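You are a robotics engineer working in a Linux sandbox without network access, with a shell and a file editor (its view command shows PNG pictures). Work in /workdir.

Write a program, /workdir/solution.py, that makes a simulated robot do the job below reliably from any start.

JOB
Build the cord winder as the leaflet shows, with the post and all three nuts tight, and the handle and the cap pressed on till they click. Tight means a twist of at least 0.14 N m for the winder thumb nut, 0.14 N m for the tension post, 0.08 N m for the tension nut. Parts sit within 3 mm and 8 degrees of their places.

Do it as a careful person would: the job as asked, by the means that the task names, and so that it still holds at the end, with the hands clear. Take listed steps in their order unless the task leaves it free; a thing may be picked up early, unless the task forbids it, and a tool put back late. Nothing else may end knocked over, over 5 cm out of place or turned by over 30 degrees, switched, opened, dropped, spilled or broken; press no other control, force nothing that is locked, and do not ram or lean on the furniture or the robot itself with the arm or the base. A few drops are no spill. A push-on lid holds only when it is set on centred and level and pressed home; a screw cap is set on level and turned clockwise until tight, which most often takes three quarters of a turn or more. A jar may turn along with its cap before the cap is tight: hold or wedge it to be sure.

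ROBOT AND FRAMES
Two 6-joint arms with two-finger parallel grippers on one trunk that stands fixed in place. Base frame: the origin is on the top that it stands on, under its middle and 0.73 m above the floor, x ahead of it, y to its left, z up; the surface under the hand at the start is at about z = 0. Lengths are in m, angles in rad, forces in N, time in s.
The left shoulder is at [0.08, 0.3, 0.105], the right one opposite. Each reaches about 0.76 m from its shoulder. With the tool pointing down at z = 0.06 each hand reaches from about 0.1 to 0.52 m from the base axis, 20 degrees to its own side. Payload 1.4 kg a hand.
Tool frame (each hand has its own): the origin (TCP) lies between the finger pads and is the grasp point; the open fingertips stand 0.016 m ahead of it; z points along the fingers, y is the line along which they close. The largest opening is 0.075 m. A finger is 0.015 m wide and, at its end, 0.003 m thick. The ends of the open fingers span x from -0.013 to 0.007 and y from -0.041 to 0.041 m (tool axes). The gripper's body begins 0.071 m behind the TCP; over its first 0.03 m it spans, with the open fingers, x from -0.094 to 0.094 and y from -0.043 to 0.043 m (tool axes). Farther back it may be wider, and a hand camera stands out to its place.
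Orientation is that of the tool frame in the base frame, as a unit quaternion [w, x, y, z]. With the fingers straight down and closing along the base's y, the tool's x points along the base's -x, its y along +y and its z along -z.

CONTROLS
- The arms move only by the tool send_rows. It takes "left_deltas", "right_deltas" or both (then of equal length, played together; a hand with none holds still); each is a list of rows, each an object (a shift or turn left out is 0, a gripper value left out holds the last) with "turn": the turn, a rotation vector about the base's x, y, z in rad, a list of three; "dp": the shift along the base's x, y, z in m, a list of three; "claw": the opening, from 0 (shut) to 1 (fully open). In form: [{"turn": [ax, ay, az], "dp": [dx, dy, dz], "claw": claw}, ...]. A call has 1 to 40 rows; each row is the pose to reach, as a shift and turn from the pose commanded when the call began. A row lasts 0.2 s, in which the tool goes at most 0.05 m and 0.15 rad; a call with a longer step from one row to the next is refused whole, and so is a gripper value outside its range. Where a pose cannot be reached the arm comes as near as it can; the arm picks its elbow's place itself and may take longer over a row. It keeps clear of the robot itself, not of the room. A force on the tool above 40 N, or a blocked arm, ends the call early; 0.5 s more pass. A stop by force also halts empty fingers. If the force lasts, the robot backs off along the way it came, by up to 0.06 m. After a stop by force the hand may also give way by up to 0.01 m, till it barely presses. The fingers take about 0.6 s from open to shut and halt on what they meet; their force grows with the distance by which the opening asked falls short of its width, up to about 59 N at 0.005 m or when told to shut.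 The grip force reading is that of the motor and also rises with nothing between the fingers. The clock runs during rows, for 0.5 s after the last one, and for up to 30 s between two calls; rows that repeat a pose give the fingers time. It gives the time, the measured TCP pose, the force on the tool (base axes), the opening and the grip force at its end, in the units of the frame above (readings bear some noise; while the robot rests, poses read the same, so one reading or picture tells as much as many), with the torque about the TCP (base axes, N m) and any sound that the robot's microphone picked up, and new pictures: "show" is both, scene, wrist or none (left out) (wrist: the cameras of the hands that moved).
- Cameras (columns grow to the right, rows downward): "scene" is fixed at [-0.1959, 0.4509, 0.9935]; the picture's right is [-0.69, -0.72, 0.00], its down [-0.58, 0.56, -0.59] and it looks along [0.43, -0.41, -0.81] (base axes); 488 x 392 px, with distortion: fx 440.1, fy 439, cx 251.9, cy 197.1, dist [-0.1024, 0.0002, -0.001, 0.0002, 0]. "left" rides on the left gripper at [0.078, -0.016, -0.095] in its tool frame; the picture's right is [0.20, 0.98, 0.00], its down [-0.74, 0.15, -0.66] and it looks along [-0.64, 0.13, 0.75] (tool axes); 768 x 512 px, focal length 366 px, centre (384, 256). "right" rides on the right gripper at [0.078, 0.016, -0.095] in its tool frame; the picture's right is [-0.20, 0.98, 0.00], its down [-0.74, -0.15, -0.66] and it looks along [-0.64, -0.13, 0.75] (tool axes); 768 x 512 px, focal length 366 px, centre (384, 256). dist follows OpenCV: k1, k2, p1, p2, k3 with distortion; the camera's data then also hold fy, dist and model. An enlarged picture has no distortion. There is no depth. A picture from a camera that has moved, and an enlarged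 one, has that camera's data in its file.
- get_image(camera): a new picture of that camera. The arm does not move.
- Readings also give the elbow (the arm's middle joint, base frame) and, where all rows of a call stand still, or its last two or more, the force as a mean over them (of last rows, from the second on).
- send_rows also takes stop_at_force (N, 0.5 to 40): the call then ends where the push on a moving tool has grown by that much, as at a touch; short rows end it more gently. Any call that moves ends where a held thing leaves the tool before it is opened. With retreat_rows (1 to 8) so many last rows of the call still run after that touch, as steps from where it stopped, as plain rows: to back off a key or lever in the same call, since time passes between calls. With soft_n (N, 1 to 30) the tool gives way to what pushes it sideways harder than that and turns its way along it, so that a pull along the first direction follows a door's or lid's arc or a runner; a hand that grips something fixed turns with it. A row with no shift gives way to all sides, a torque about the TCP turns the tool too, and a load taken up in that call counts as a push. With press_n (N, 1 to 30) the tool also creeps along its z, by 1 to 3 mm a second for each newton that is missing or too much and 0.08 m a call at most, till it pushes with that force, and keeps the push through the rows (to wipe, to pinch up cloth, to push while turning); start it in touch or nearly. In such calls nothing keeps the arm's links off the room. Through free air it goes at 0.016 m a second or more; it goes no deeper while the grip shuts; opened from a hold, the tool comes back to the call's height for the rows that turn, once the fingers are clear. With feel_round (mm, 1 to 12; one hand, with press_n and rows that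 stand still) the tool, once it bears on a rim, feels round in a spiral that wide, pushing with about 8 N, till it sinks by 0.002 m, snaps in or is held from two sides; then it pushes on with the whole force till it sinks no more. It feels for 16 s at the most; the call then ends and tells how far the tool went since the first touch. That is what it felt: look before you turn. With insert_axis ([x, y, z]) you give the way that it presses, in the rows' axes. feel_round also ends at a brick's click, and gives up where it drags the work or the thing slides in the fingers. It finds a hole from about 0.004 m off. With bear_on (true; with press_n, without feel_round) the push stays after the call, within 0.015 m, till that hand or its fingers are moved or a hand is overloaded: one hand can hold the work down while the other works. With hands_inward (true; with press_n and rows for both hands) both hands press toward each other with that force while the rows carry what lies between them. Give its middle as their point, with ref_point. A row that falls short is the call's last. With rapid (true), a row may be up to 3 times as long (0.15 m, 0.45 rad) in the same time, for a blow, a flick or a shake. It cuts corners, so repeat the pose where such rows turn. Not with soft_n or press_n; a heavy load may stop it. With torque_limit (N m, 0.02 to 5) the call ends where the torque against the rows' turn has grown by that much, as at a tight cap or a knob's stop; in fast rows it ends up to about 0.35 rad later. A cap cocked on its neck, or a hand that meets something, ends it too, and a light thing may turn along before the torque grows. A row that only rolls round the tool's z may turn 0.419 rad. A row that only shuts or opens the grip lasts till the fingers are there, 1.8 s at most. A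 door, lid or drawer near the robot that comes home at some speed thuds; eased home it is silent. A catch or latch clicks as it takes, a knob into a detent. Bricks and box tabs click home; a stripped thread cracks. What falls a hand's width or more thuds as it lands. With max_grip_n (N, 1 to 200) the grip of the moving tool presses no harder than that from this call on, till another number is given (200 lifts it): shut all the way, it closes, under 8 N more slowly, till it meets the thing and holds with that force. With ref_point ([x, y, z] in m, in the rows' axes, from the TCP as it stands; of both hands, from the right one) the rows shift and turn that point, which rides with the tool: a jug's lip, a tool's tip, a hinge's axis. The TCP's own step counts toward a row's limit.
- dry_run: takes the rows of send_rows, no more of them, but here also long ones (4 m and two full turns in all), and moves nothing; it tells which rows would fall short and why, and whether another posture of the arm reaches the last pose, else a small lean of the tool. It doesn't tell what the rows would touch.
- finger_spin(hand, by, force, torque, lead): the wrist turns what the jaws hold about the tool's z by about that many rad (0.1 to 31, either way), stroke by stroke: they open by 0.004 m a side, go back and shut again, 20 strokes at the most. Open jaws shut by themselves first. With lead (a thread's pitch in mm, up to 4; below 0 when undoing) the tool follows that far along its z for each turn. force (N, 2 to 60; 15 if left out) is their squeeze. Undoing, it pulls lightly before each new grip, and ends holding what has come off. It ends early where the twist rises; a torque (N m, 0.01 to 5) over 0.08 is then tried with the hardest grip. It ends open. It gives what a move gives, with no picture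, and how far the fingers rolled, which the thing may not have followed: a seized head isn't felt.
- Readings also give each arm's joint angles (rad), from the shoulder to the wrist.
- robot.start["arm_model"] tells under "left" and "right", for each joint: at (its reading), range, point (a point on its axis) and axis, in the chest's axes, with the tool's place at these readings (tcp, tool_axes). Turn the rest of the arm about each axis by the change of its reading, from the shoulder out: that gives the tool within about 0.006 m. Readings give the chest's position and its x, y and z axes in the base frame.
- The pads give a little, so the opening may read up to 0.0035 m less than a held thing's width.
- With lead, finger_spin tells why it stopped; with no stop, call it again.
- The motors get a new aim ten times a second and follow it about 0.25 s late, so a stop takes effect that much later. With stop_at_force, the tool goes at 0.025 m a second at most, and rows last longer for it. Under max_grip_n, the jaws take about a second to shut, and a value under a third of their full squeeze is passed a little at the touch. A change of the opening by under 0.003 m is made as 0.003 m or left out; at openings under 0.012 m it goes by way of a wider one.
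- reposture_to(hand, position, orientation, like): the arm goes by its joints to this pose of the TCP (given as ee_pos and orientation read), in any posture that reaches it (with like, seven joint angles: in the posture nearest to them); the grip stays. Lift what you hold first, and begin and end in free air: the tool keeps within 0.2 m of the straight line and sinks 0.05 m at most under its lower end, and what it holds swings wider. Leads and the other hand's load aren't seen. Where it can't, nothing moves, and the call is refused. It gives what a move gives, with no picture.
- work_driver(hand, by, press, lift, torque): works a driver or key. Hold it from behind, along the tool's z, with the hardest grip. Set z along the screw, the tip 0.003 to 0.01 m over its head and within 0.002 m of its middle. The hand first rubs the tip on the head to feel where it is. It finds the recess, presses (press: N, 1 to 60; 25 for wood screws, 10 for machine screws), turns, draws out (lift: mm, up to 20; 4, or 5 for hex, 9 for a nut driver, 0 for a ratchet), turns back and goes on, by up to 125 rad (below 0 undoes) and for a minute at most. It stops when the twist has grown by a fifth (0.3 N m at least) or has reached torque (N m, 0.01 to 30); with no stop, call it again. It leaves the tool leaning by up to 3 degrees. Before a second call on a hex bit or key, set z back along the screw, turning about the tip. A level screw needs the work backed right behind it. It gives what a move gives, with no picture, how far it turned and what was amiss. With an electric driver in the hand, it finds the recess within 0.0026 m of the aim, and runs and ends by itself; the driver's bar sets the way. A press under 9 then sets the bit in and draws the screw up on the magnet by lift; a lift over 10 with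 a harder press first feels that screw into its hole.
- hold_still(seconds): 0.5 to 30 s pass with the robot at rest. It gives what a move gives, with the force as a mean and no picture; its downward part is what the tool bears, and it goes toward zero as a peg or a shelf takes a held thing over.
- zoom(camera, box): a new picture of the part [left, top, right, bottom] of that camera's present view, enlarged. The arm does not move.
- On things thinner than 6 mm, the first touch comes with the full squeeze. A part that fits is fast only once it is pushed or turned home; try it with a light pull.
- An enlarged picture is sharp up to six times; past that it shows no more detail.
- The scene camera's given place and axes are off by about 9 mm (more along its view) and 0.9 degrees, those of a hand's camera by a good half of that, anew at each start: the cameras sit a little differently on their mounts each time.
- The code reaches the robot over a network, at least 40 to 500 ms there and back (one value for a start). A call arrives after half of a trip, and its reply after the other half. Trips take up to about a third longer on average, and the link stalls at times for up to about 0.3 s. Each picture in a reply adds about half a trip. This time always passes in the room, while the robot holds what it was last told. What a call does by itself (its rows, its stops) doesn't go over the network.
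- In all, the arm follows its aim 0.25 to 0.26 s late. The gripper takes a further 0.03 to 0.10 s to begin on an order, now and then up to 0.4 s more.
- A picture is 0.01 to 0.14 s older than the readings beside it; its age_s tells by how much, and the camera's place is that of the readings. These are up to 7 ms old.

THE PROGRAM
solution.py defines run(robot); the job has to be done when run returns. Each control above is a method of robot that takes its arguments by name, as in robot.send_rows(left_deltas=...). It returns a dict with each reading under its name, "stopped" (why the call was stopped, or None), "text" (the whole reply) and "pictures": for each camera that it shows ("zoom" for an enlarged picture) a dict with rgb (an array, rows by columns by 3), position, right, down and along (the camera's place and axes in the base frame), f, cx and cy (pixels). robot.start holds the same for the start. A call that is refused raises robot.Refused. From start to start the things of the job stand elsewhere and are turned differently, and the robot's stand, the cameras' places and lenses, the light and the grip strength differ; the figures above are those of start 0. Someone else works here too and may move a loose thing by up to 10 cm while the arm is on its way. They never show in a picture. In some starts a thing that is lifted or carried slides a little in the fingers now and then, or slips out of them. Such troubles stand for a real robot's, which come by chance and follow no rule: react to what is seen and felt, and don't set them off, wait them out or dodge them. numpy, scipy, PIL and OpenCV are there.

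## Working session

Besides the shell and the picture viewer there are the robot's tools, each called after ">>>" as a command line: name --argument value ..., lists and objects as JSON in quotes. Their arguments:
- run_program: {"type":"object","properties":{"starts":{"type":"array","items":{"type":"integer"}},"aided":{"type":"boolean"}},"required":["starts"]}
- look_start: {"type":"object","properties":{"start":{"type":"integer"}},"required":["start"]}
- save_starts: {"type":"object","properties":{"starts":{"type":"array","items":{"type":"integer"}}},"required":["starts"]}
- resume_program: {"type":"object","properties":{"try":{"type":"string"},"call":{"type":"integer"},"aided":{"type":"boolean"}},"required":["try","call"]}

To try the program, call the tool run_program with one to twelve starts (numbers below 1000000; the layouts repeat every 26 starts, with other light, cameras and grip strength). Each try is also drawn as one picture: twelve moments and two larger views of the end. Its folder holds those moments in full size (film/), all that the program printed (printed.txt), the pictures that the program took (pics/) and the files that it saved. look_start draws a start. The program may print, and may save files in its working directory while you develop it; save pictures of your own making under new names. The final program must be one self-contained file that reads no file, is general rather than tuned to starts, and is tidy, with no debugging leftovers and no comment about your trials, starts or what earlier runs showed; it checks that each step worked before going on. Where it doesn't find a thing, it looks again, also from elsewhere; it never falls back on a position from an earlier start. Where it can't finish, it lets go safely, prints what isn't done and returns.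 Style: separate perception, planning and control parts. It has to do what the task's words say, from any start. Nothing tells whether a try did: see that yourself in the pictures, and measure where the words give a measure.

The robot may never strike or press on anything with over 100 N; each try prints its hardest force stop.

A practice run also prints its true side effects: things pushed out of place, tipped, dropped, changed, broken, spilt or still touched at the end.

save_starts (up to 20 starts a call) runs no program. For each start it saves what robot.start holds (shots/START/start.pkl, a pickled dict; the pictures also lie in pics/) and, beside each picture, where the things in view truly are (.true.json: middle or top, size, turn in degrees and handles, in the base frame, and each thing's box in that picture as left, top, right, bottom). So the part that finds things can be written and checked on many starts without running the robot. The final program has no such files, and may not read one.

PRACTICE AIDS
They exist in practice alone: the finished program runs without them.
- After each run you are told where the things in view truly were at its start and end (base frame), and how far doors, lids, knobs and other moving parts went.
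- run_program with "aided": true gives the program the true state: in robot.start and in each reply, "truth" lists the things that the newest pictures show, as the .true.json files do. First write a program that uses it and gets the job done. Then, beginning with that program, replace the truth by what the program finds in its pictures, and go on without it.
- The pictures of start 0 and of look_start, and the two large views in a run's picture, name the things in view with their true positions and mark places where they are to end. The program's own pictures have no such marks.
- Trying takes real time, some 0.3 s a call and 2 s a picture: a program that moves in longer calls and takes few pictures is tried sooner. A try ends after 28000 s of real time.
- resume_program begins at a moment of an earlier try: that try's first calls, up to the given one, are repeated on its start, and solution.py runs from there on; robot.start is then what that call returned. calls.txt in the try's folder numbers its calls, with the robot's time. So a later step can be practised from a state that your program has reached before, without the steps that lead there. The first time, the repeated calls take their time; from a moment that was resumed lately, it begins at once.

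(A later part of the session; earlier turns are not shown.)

View /workdir/v/a.png

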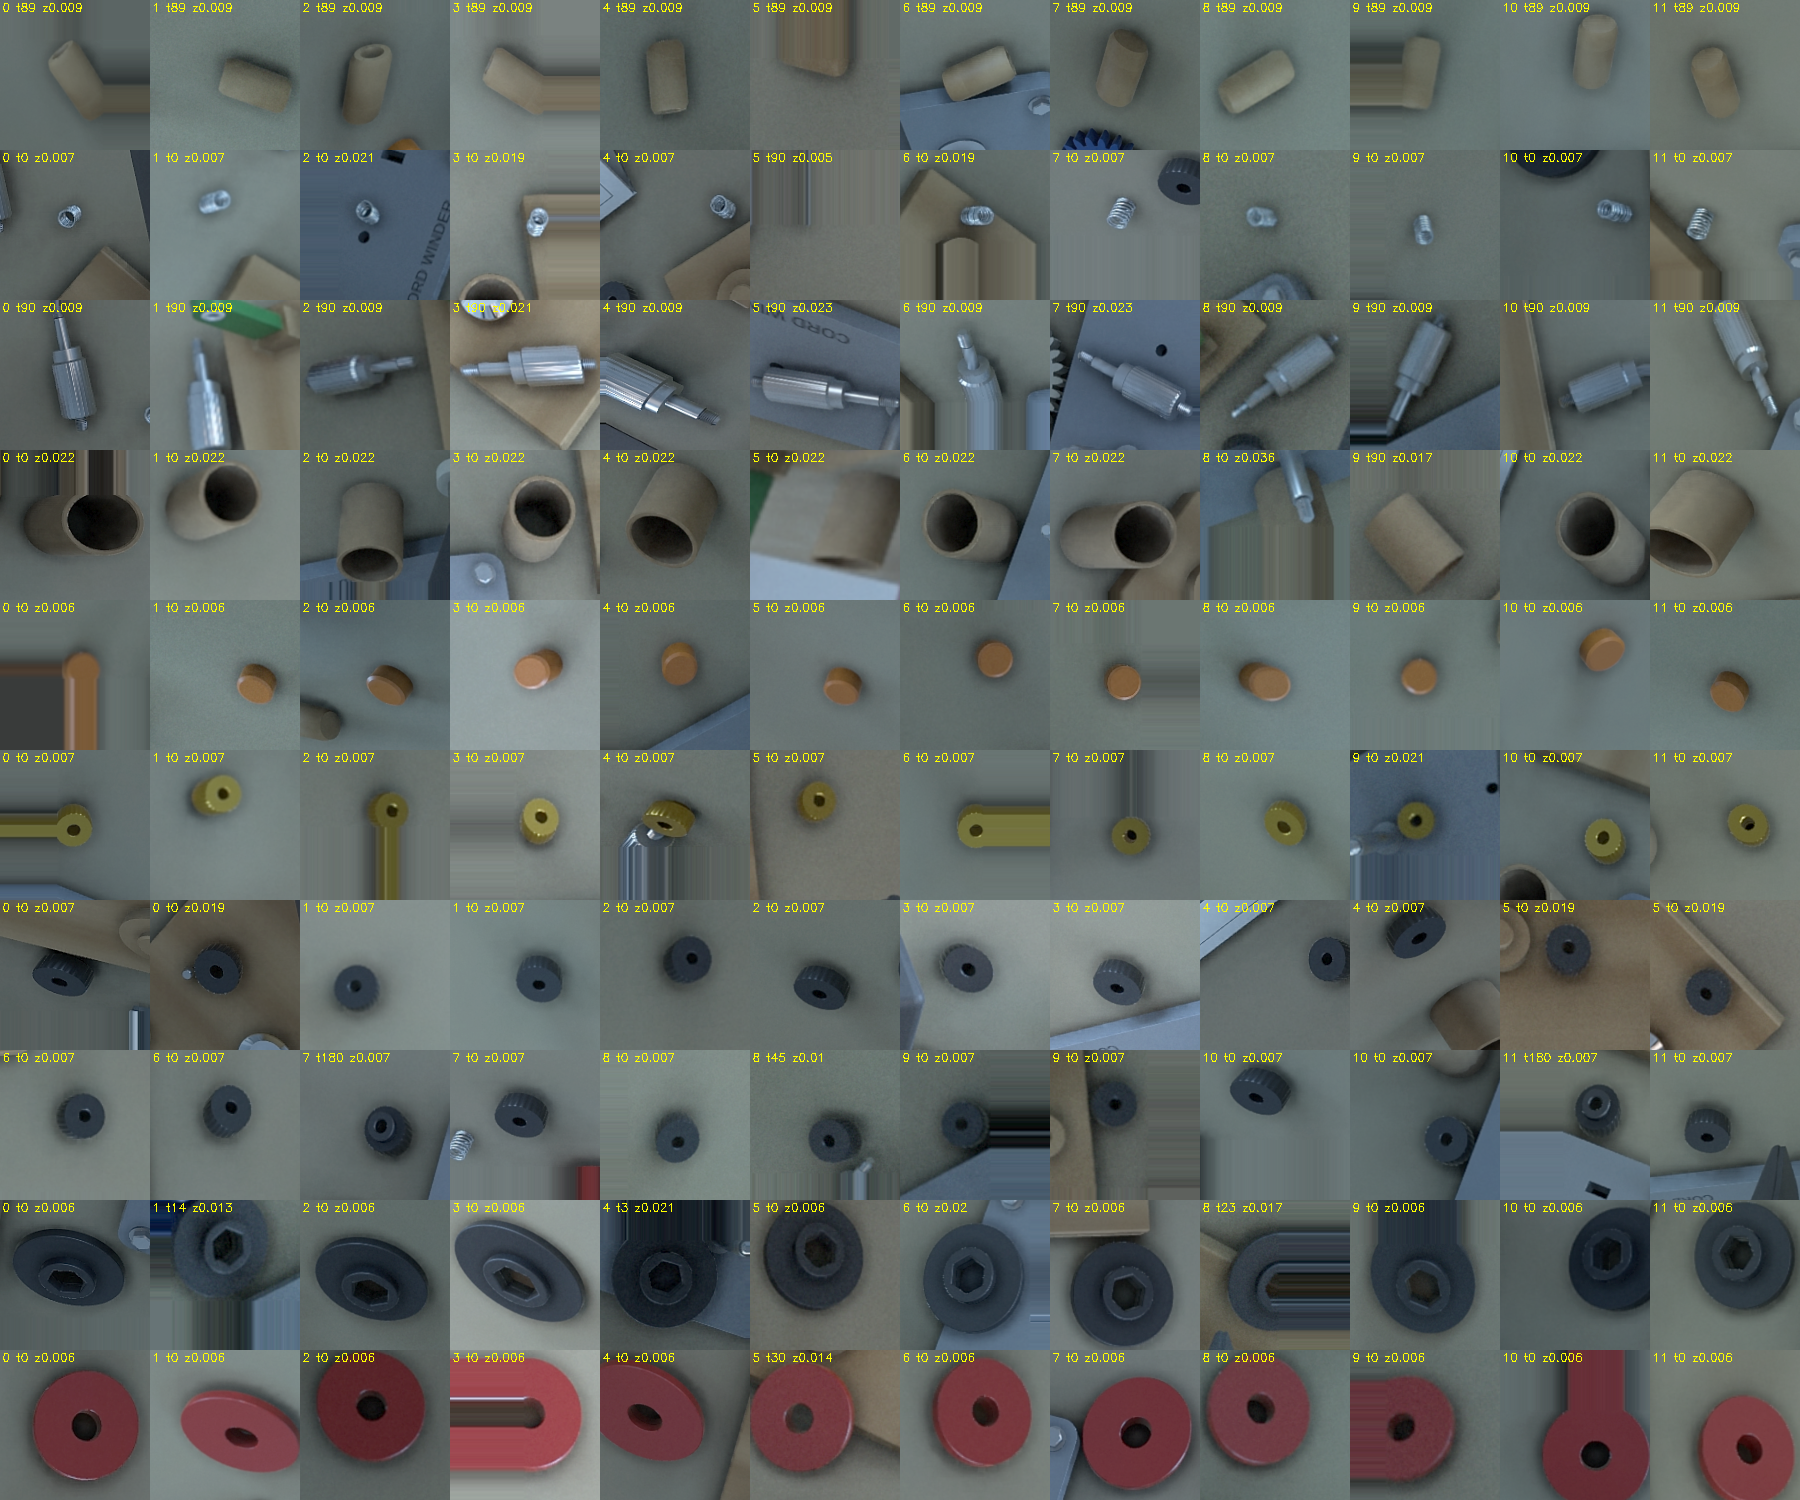

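```bash
cd /workdir && ls -la . src tools exp v | head -150 && wc -l src/*.py tools/*.py
```

```text
.:
total 48
drwxr-xr-x 10 agent agent 4096 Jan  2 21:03 .
drwxr-xr-x 22 root  root  4096 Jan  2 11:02 ..
drwxr-xr-x  2 agent agent 4096 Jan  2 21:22 exp
drwxr-xr-x  2 agent agent 4096 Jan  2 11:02 pics
drwxr-xr-x 19 agent agent 4096 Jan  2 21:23 runs
drwxr-xr-x 15 agent agent 4096 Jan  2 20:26 shots
-rw-r--r--  1 agent agent 2279 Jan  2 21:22 solution.py
drwxr-xr-x  2 agent agent 4096 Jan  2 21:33 src
drwxr-xr-x  3 agent agent 4096 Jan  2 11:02 start0
drwxr-xr-x  3 agent agent 4096 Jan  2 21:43 tools
drwxr-xr-x  2 agent agent 4096 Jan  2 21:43 v

exp:
total 24
drwxr-xr-x  2 agent agent 4096 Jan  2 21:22 .
drwxr-xr-x 10 agent agent 4096 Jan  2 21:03 ..
-rw-r--r--  1 agent agent  781 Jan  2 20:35 e2.py
-rw-r--r--  1 agent agent 3672 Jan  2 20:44 e3.py
-rw-r--r--  1 agent agent  858 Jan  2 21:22 e4.py
-rw-r--r--  1 agent agent 1337 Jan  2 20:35 raw.py

src:
total 64
drwxr-xr-x  2 agent agent 4096 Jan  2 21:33 .
drwxr-xr-x 10 agent agent 4096 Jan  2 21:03 ..
-rw-r--r--  1 agent agent 8361 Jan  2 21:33 a_geometry.py
-rw-r--r--  1 agent agent 5814 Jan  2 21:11 b_mesh.py
-rw-r--r--  1 agent agent 2525 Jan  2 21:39 c_models.py
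-rw-r--r--  1 agent agent 9531 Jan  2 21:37 d_picture.py
-rw-r--r--  1 agent agent 9655 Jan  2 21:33 e_calibration.py
-rw-r--r--  1 agent agent 4322 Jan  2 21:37 f_finding.py

tools:
total 124
drwxr-xr-x  3 agent agent 4096 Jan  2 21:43 .
drwxr-xr-x 10 agent agent 4096 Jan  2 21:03 ..
drwxr-xr-x  2 agent agent 4096 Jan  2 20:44 __pycache__
-rw-r--r--  1 agent agent 1221 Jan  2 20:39 an2.py
-rw-r--r--  1 agent agent 2174 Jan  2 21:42 board0.py
-rw-r--r--  1 agent agent 3147 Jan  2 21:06 calib0.py
-rw-r--r--  1 agent agent  494 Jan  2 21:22 chk4.py
-rw-r--r--  1 agent agent 1074 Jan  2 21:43 crops.py
-rw-r--r--  1 agent agent 2039 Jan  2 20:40 dev.py
-rw-r--r--  1 agent agent  359 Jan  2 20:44 fake.py
-rw-r--r--  1 agent agent 2624 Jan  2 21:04 fingers0.py
-rw-r--r--  1 agent agent 2777 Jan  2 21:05 fingers1.py
-rw-r--r--  1 agent agent 1322 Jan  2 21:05 fingers2.py
-rw-r--r--  1 agent agent  296 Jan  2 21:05 hdr.py
-rw-r--r--  1 agent agent  827 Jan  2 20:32 kin0.py
-rw-r--r--  1 agent agent  863 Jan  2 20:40 mont.py
-rw-r--r--  1 agent agent 2654 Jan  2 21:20 parts0.py
-rw-r--r--  1 agent agent 2537 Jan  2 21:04 pfit.py
-rw-r--r--  1 agent agent 1807 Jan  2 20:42 plate0.py
-rw-r--r--  1 agent agent  969 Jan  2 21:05 plate1.py
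-rw-r--r--  1 agent agent 4263 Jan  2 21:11 shapes.py
-rw-r--r--  1 agent agent  628 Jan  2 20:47 sheets.py
-rw-r--r--  1 agent agent  484 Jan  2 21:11 stiff.py
-rw-r--r--  1 agent agent 1726 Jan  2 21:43 surv.py
-rw-r--r--  1 agent agent  686 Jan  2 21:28 t1.py
-rw-r--r--  1 agent agent  837 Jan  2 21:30 t2.py
-rw-r--r--  1 agent agent  779 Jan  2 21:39 t3.py
-rwxr-xr-x  1 agent agent  162 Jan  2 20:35 useexp.sh
-rw-r--r--  1 agent agent 2153 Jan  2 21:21 views0.py
-rw-r--r--  1 agent agent 1511 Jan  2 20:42 viz.py

v:
total 4360
drwxr-xr-x  2 agent agent    4096 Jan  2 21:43 .
drwxr-xr-x 10 agent agent    4096 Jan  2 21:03 ..
-rw-r--r--  1 agent agent 3048294 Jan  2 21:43 a.png
-rw-r--r--  1 agent agent  786876 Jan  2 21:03 b.png
-rw-r--r--  1 agent agent  102278 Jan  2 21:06 calobs.pkl
-rw-r--r--  1 agent agent  403009 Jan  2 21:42 cals.pkl
-rw-r--r--  1 agent agent   54954 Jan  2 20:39 e2.pkl
-rw-r--r--  1 agent agent     608 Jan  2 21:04 fingers.pkl
-rw-r--r--  1 agent agent     710 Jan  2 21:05 fingers1.pkl
-rw-r--r--  1 agent agent     710 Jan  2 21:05 fingers2.pkl
-rw-r--r--  1 agent agent    4117 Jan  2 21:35 mounts.pkl
-rw-r--r--  1 agent agent    1892 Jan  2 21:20 parts.pkl
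-rw-r--r--  1 agent agent    8349 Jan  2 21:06 plate1.pkl
-rw-r--r--  1 agent agent     772 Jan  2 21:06 plate2.pkl
-rw-r--r--  1 agent agent     278 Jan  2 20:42 plateW.pkl
-rw-r--r--  1 agent agent     615 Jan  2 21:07 x.pkl
  225 src/a_geometry.py
  111 src/b_mesh.py
   57 src/c_models.py
  189 src/d_picture.py
  186 src/e_calibration.py
   76 src/f_finding.py
   23 tools/an2.py
   27 tools/board0.py
   47 tools/calib0.py
    6 tools/chk4.py
   17 tools/crops.py
   44 tools/dev.py
    9 tools/fake.py
   36 tools/fingers0.py
   37 tools/fingers1.py
   17 tools/fingers2.py
    5 tools/hdr.py
   18 tools/kin0.py
   19 tools/mont.py
   29 tools/parts0.py
   41 tools/pfit.py
   22 tools/plate0.py
   14 tools/plate1.py
   49 tools/shapes.py
   13 tools/sheets.py
    4 tools/stiff.py
   22 tools/surv.py
   10 tools/t1.py
   12 tools/t2.py
   13 tools/t3.py
   36 tools/views0.py
   30 tools/viz.py
 1444 total
```

```bash
cd /workdir && cat src/a_geometry.py src/b_mesh.py src/c_models.py
```

```text
import copy
import numpy as np
import cv2
from scipy import ndimage
from scipy.spatial.transform import Rotation

# ======================================================================================
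# Geometry and kinematics
# ======================================================================================

MM = 0.001
DEG = np.pi / 180
EX, EY, EZ = np.eye(3)


def unit(v):
    v = np.asarray(v, float)
    return v / np.maximum(np.linalg.norm(v, axis=-1, keepdims=True), 1e-12)


def rot(vector):
    return cv2.Rodrigues(np.asarray(vector, float))[0]


def rotvec(matrix):
    return Rotation.from_matrix(matrix).as_rotvec()


def pose(position=(0, 0, 0), rotation=None):
    T = np.eye(4)
    T[:3, 3] = position
    if rotation is not None:
        T[:3, :3] = rotation
    return T


def inv(T):
    return pose(-T[:3, :3].T @ T[:3, 3], T[:3, :3].T)


def apply(T, points):
    return np.asarray(points, float) @ T[:3, :3].T + T[:3, 3]


def apply_each(poses, points):
    """The points as placed by each of several poses."""
    return points @ poses[..., :3, :3].swapaxes(-1, -2) + poses[..., None, :3, 3]


def twist(axis, point=(0, 0, 0)):
    K = np.zeros((4, 4))
    K[:3, :3] = np.cross(np.eye(3), axis)
    K[:3, 3] = np.cross(point, axis)
    return K


def hinged(K, angles):
    """The poses that turn by the angles about the axis of a twist."""
    angles = np.asarray(angles, float)[..., None, None]
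    return np.eye(4) + np.sin(angles) * K + (1 - np.cos(angles)) * (K @ K)


def shifted(T, shift):
    T = np.array(T)
    T[..., :3, 3] += shift
    return T


def turned(T, vector, about=None):
    """T turned by a rotation vector (outer axes) about a point, by default its own origin."""
    about = T[:3, 3] if about is None else np.asarray(about, float)
    R = rot(vector)
    return pose(about + R @ (T[:3, 3] - about), R @ T[:3, :3])


def nudged(T, step):
    """T after a step of six numbers: a shift and a turn about its own origin, in outer axes."""
    return pose(T[:3, 3] + step[:3], rot(step[3:]) @ T[:3, :3])


def difference(T, reference):
    """The step of six numbers that takes reference to T."""
    return np.r_[T[:3, 3] - reference[:3, 3], rotvec(T[:3, :3] @ reference[:3, :3].T)]


def swing_between(a, b):
    """The shortest rotation vector that takes direction a to direction b."""
    axis = np.cross(a, b)
    size = np.linalg.norm(axis)
    if size < 1e-9:
        return np.zeros(3) if np.dot(a, b) > 0 else np.pi * unit(np.cross(a, [0.3, 0.5, 0.8]))
    return axis / size * np.arctan2(size, np.dot(a, b))


def angle_between(a, b):
    return np.arctan2(np.linalg.norm(np.cross(a, b)), np.dot(a, b))


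def wrap(angle, period=2 * np.pi):
    return (angle + period / 2) % period - period / 2


def heading(angle):
    return np.array([np.cos(angle), np.sin(angle), 0.0])


def azimuth(v):
    return np.arctan2(v[..., 1], v[..., 0])


def lattice(*axes):
    return np.stack(np.meshgrid(*axes, indexing="ij"), -1).reshape(-1, len(axes))


def upright(x, y, z=0.0, yaw=0.0):
    return pose([x, y, z], rot(yaw * EZ))


def spread_of(shift, turn):
    """The covariance of a step of six numbers, from the standard deviations of its shift and turn."""
    return np.diag(np.r_[np.broadcast_to(shift, 3), np.broadcast_to(turn, 3)] ** 2.0)


def in_axes(R, spread):
    """A covariance of steps, given in a frame with rotation R, in the outer axes."""
    both = np.kron(np.eye(2), R)
    return both @ spread @ both.T


def carry(offset):
    """The matrix that gives the step of a point at an offset from the step of the origin."""
    matrix = np.eye(6)
    matrix[:3, 3:] = np.cross(offset, np.eye(3))
    return matrix


class Grid:
    """Square cells over the robot's surroundings; rows run along x and columns along y."""

    def __init__(self, pitch):
        self.pitch, self.corner = pitch, np.array([-0.4, -1.05])
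        self.shape = (round(1.35 / pitch), round(2.1 / pitch))
        self.x, self.y = (self.corner[:, None, None] + np.indices(self.shape) * pitch).astype(np.float32)

    def index(self, points):
        cells = np.round((np.asarray(points)[..., :2] - self.corner) / self.pitch).astype(int)
        return np.clip(cells[..., 0], 0, self.shape[0] - 1), np.clip(cells[..., 1], 0, self.shape[1] - 1)

    def polygon(self, points):
        """Points in the form that OpenCV draws."""
        return np.round((np.asarray(points)[..., 1::-1] - self.corner[::-1]) / self.pitch).astype(np.int32)

    def distance_to(self, point):
        return np.hypot(self.x - point[0], self.y - point[1])


class Kinematics:
    """One arm as the robot reads it. Joints: yaw, shoulder, elbow, pitch, swing, roll; all zero with the tool down."""

    AXES = np.array([EZ, EY, EY, EY, EX, EZ])
    POINTS = np.array([[0, 0, 0], [0.02, 0, 0], [0.02, 0, 0.264], [0.265, 0, 0.324],
                       [0.265, 0, 0.25], [0.265, 0, 0.25]])
    TWISTS = np.array([twist(axis, point) for axis, point in zip(AXES, POINTS)])
    TOOL = pose([0.221, 0, 0.0837], np.diag([-1.0, 1.0, -1.0]))
    ZERO = np.array([0, 0, 1, 1, 1, 0]) * np.pi / 2
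    REAL_JOINTS = [0, 1, 3, 4, 5, 6]

    def __init__(self, side, start):
        model = start["arm_model"][side]
        self.side, self.mirror = side, 1 if side == "left" else -1
        self.signs = np.array([-self.mirror, 1, 1, 1, self.mirror, self.mirror])
        self.origin = np.array([*model["point"][0][:2], start["chest position"][2]])
        limits = (np.array(model["range"])[self.REAL_JOINTS].T - self.ZERO) * self.signs
        self.lower, self.upper = limits.min(0), limits.max(0)

    def from_reply(self, reply):
        """The joint angles that agree best with the rounded angles and tool pose in a reply."""
        q = (np.array(reply[self.side + "_joint angles"])[self.REAL_JOINTS] - self.ZERO) * self.signs
        w, x, y, z = reply[self.side + "_orientation"]
        read = pose(reply[self.side + "_ee_pos"], Rotation.from_quat([x, y, z, w]).as_matrix())
        weights = np.repeat([6.0, 0.7], 3)
        J = self.jacobian(q) * weights[:, None]
        return q + np.linalg.solve(J.T @ J + np.eye(6), J.T @ (difference(read, self.forward(q)) * weights))

    def links(self, q):
        """How each link has moved from where it is at zero angles."""
        moves = hinged(self.TWISTS, q)
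        moves[..., 0, :3, 3] += self.origin
        for i in range(1, 6):
            moves[..., i, :, :] = moves[..., i - 1, :, :] @ moves[..., i, :, :]
        return moves

    def forward(self, q):
        return self.links(q)[..., 5, :, :] @ self.TOOL

    def jacobian(self, q, point=None):
        """The step of a point that rides with the tool, by default the TCP, for a step of each joint."""
        links = self.links(q)
        point = (links[5] @ self.TOOL)[:3, 3] if point is None else point
        axes = np.einsum("nij,nj->ni", links[:, :3, :3], self.AXES)
        pivots = np.einsum("nij,nj->ni", links[:, :3, :3], self.POINTS) + links[:, :3, 3]
        return np.vstack([np.cross(axes, point - pivots).T, axes.T])

    def inverse(self, T):
        """The elbow-up joint angles for tool poses, not a number where too far; limits are not checked."""
        moved = T @ inv(self.TOOL)
        wrist = moved[..., :3, :3] @ self.POINTS[4] + moved[..., :3, 3] - self.origin
        yaw = azimuth(wrist)
        R = hinged(self.TWISTS[0], -yaw) @ moved
        lean = np.arctan2(R[..., 0, 2], R[..., 2, 2])
        swing = -np.arcsin(np.clip(R[..., 1, 2], -1, 1))
        roll = np.arctan2(R[..., 1, 0], R[..., 1, 1])
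        upper, fore, hand = np.diff(self.POINTS[1:5], axis=0)
        x = np.hypot(wrist[..., 0], wrist[..., 1]) - self.POINTS[1, 0] - hand[2] * np.sin(lean)
        z = wrist[..., 2] - hand[2] * np.cos(lean)
        a, b = np.linalg.norm(upper), np.linalg.norm(fore)
        cosine = (x * x + z * z - a * a - b * b) / (2 * a * b)
        bend = np.arccos(np.where(np.abs(cosine) < 0.97, cosine, np.nan))
        shoulder = np.arctan2(x, z) - np.arctan2(b * np.sin(bend), a + b * cosine)
        elbow = bend - np.arctan2(fore[0], fore[2])
        return np.stack([yaw, shoulder, elbow, lean - shoulder - elbow, swing, roll], -1)

    def margin(self, q):
        """How far the nearest joint is from its end."""
        return np.nan_to_num(np.minimum(q - self.lower, self.upper - q).min(-1), nan=-1.0)


# ======================================================================================
# Shapes
# ======================================================================================

def ring(radius, z, count, centre=(0, 0)):
    """A loop of points in mm; radius is a number or one number for each point."""
    angles = np.arange(count) * 2 * np.pi / count
    return np.c_[centre[0] + radius * np.cos(angles), centre[1] + radius * np.sin(angles), np.full(count, z)]


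def lathe(profile, count=32, centre=(0, 0)):
    """A solid of revolution. Its (radius, z) profile runs outward along the bottom, up, and back in."""
    evened = 2 / (1 + np.cos(np.pi / count)) if count > 6 else 1
    return np.array([ring(np.asarray(r) * evened, z, count, centre) for r, z in profile])


def cylinder(radius, bottom, top, count=24, centre=(0, 0)):
    return lathe([(0, bottom), (radius, bottom), (radius, top), (0, top)], count, centre)


def prism(outline, bottom, top):
    """A star-shaped, anticlockwise outline drawn out along z."""
    outline = np.asarray(outline, float)
    middle = np.tile(outline.mean(0), (len(outline), 1))
    levels = [(middle, bottom), (outline, bottom), (outline, top), (middle, top)]
    return np.array([np.c_[xy, np.full(len(xy), z)] for xy, z in levels])


def rounded_box(x0, x1, y0, y1, radius=0.0):
    steps = np.linspace(0, np.pi / 2, 5 if radius else 1)
    corners = [(x1 - radius, y1 - radius), (x0 + radius, y1 - radius),
               (x0 + radius, y0 + radius), (x1 - radius, y0 + radius)]
    return np.array([(x + radius * np.cos(a + k * np.pi / 2), y + radius * np.sin(a + k * np.pi / 2))
                     for k, (x, y) in enumerate(corners) for a in steps])


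def gear_outline(teeth, pitch_radius):
    """Teeth given by their half widths at three radii, the first tooth along x."""
    flank = np.array([(pitch_radius + rise, half) for rise, half in TOOTH])
    tooth = np.vstack([flank * [1, -1], flank[::-1]])
    return np.vstack([tooth @ rot(EZ * k * 2 * np.pi / teeth)[:2, :2].T for k in range(teeth)])


class Mesh:
    """Solids, each a stack of loops in mm, with the edges that can show in a picture."""

    CREASE = np.cos(38 * DEG)

    def __init__(self, *solids):
        self.solids = solids
        vertices, quads, edges, sides, used = [], [], [], [], 0
        for loops in solids:
            here = used + np.arange(loops.shape[0] * loops.shape[1]).reshape(loops.shape[:2])
            beside, above = np.roll(here, -1, 1), np.roll(here, -1, 0)
            quads.append(np.stack([here, beside, np.roll(beside, -1, 0), above], -1).reshape(-1, 4))
            edges += [np.stack([here, beside], -1), np.stack([above, here], -1)]
            sides += [np.stack([here, np.roll(here, 1, 0)], -1), np.stack([here, np.roll(here, 1, 1)], -1)]
            vertices.append(loops.reshape(-1, 3) * MM)
            used += here.size
        self.vertices, self.quads = np.vstack(vertices), np.vstack(quads)
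        corners = self.vertices[self.quads]
        areas = np.cross(corners[:, 2] - corners[:, 0], corners[:, 3] - corners[:, 1])
        self.normals, self.middles = unit(areas), corners.mean(1)
        self.areas = np.linalg.norm(areas, axis=1) / 2
        edges, sides = (np.vstack([a.reshape(-1, 2) for a in group]) for group in (edges, sides))
        real = (self.areas[sides] > 1e-11).all(1)
        self.edges, self.sides = edges[real], sides[real]
        self.sharp = np.einsum("ij,ij->i", *self.normals[self.sides.T]) < self.CREASE
        self.centre = (self.vertices.min(0) + self.vertices.max(0)) / 2
        self.size = np.linalg.norm(self.vertices - self.centre, axis=1).max()

    def facing(self, eye):
        return (np.einsum("ij,ij->i", self.normals, eye - self.middles) > 0) & (self.areas > 1e-11)

    def reach_of_rays(self, eye, points):
        """How far along each ray from the eye to a point the mesh is met, as a share of the way."""
        rays = points - eye
        share = np.full(len(points), np.inf)
        near = np.linalg.norm(np.cross(unit(rays), self.centre - eye), axis=1) < self.size
        if near.any():
            quads = self.quads[self.facing(eye)]
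            a, b, c = (self.vertices[np.vstack([quads[:, :3], quads[:, [0, 2, 3]]])] - eye).transpose(1, 0, 2)
            volume = np.einsum("ij,ij->i", a, np.cross(b, c))
            solid = np.abs(volume) > 1e-13
            weights = [(rays[near] @ (np.cross(p, q)[solid] / volume[solid, None]).T)
                       for p, q in ((b, c), (c, a), (a, b))]
            inside = (weights[0] >= 0) & (weights[1] >= 0) & (weights[2] >= 0)
            share[near] = 1 / np.maximum((sum(weights) * inside).max(1, initial=0), 1e-9)
        return share

    def hides(self, eye, points, slack=0.6 * MM):
        return self.reach_of_rays(eye, points) < 1 - slack / np.linalg.norm(points - eye, axis=1)

    def edge_points(self, eye, count):
        """Evenly spread points on the creases and contours that face the eye.

        Gives the points, the edges' directions (the front face lies to their left), and which are contours."""
        front = self.facing(eye)[self.sides]
        contour = front[:, 0] != front[:, 1]
        chosen = np.flatnonzero(contour | (self.sharp & front[:, 0]))
        ends = np.where(front[chosen, :1], self.edges[chosen], self.edges[chosen, ::-1])
        a, b = self.vertices[ends.T]
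        lengths = np.linalg.norm(unit(b - eye) - unit(a - eye), axis=1)
        total = np.cumsum(lengths)
        marks = (np.arange(count) + 0.5) * total[-1] / count
        index = np.searchsorted(total, marks)
        along = 1 - (total[index] - marks) / lengths[index]
        self.last_samples = ends[index], along
        return a[index] + (b - a)[index] * along[:, None], unit(b - a)[index], contour[chosen][index]


# ======================================================================================
# Models of the hand, the fixtures and the parts (lengths in mm, measured from pictures)
# ======================================================================================

TOOTH = [(-3.5, 2.4), (0.0, 1.9), (2.4, 0.68)]
FULL_OPENING = 75 * MM
FINGER_TIP = np.array([[7, 0, 16], [-5.7, 0, 16]]) * MM
FINGER_SKEW = rot(np.array([0.38, -0.35, 0.29]) * DEG)


def mirrored(solids, side):
    return [(loops * [1, -1, 1])[:, ::-1] for loops in solids] if side == "left" else solids


def finger_solids(gap):
    """The right hand's fingers in its tool frame, each from its sections as (z, outer y)."""
    solids = []
    for sign, sections in ((1, [(-61.4, 24.7), (-53.5, 24.8), (-11.1, 7.5), (16, 3.0)]),
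                           (-1, [(-61.4, 23.4), (-47.4, 23.1), (-10.4, 7.8), (16, 3.1)])):
        loops = []
        for z, outer in sections:
            inner, back = np.interp(z, [-61.4, 16], [4.2, 0]), np.interp(z, [-61.4, 16], [-77.5, -5.6])
            loops.append([(7, inner, z), (7, outer, z), (back, outer, z), (back, inner, z)])
        loops = np.array(loops) + [0, gap / MM / 2, 0]
        caps = np.repeat(loops[[0, -1]].mean(1, keepdims=True), 4, 1)
        loops = np.concatenate([caps[:1], loops, caps[1:]])
        solids.append((loops if sign > 0 else (loops * [1, -1, 1])[:, ::-1]) @ FINGER_SKEW.T)
    return solids


def finger_mesh(gap, side):
    return Mesh(*mirrored(finger_solids(gap), side))


def palm_mesh(gap, side):
    half = gap / MM / 2
    return Mesh(*mirrored([prism(rounded_box(-87, 8, -half - 26, -half + 37), -75, -59),
                           prism(rounded_box(-87, -3, -48, 48), -100, -64)], side))


PLATE_TOP, WASHER_TOP = 14, 16
CRANK_X, IDLER_X, REEL_X, POST_X, SLOT_X = -101, -40.5, 0, 62.4, 106.5
PLATE_OUTLINE = rounded_box(-158.4, 127, -47.9, 47.9, 10)


def spindle(x, washer, shoulder, tip):
    return [cylinder(washer, PLATE_TOP - 1, WASHER_TOP, 24, (x, 0)),
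            lathe([(0, 15), (5, 15), (5, shoulder), (3, shoulder + 0.5), (3, tip), (0, tip)], 16, (x, 0))]


PLATE = Mesh(prism(PLATE_OUTLINE, 0, PLATE_TOP),
             cylinder(3.3, 13, 14.02, 16, (POST_X, 0)),
             prism(rounded_box(SLOT_X - 2.95, SLOT_X + 2.95, -6.45, 6.45), 13, 14.02),
             *[cylinder(4.8, 13, 18.4, 12, (x, y)) for x in (-147, 115.6) for y in (-36.1, 36.1)],
             *spindle(CRANK_X, 15, 55, 64), *spindle(IDLER_X, 10, 35, 42.4), *spindle(REEL_X, 9, 87, 96.4))
```

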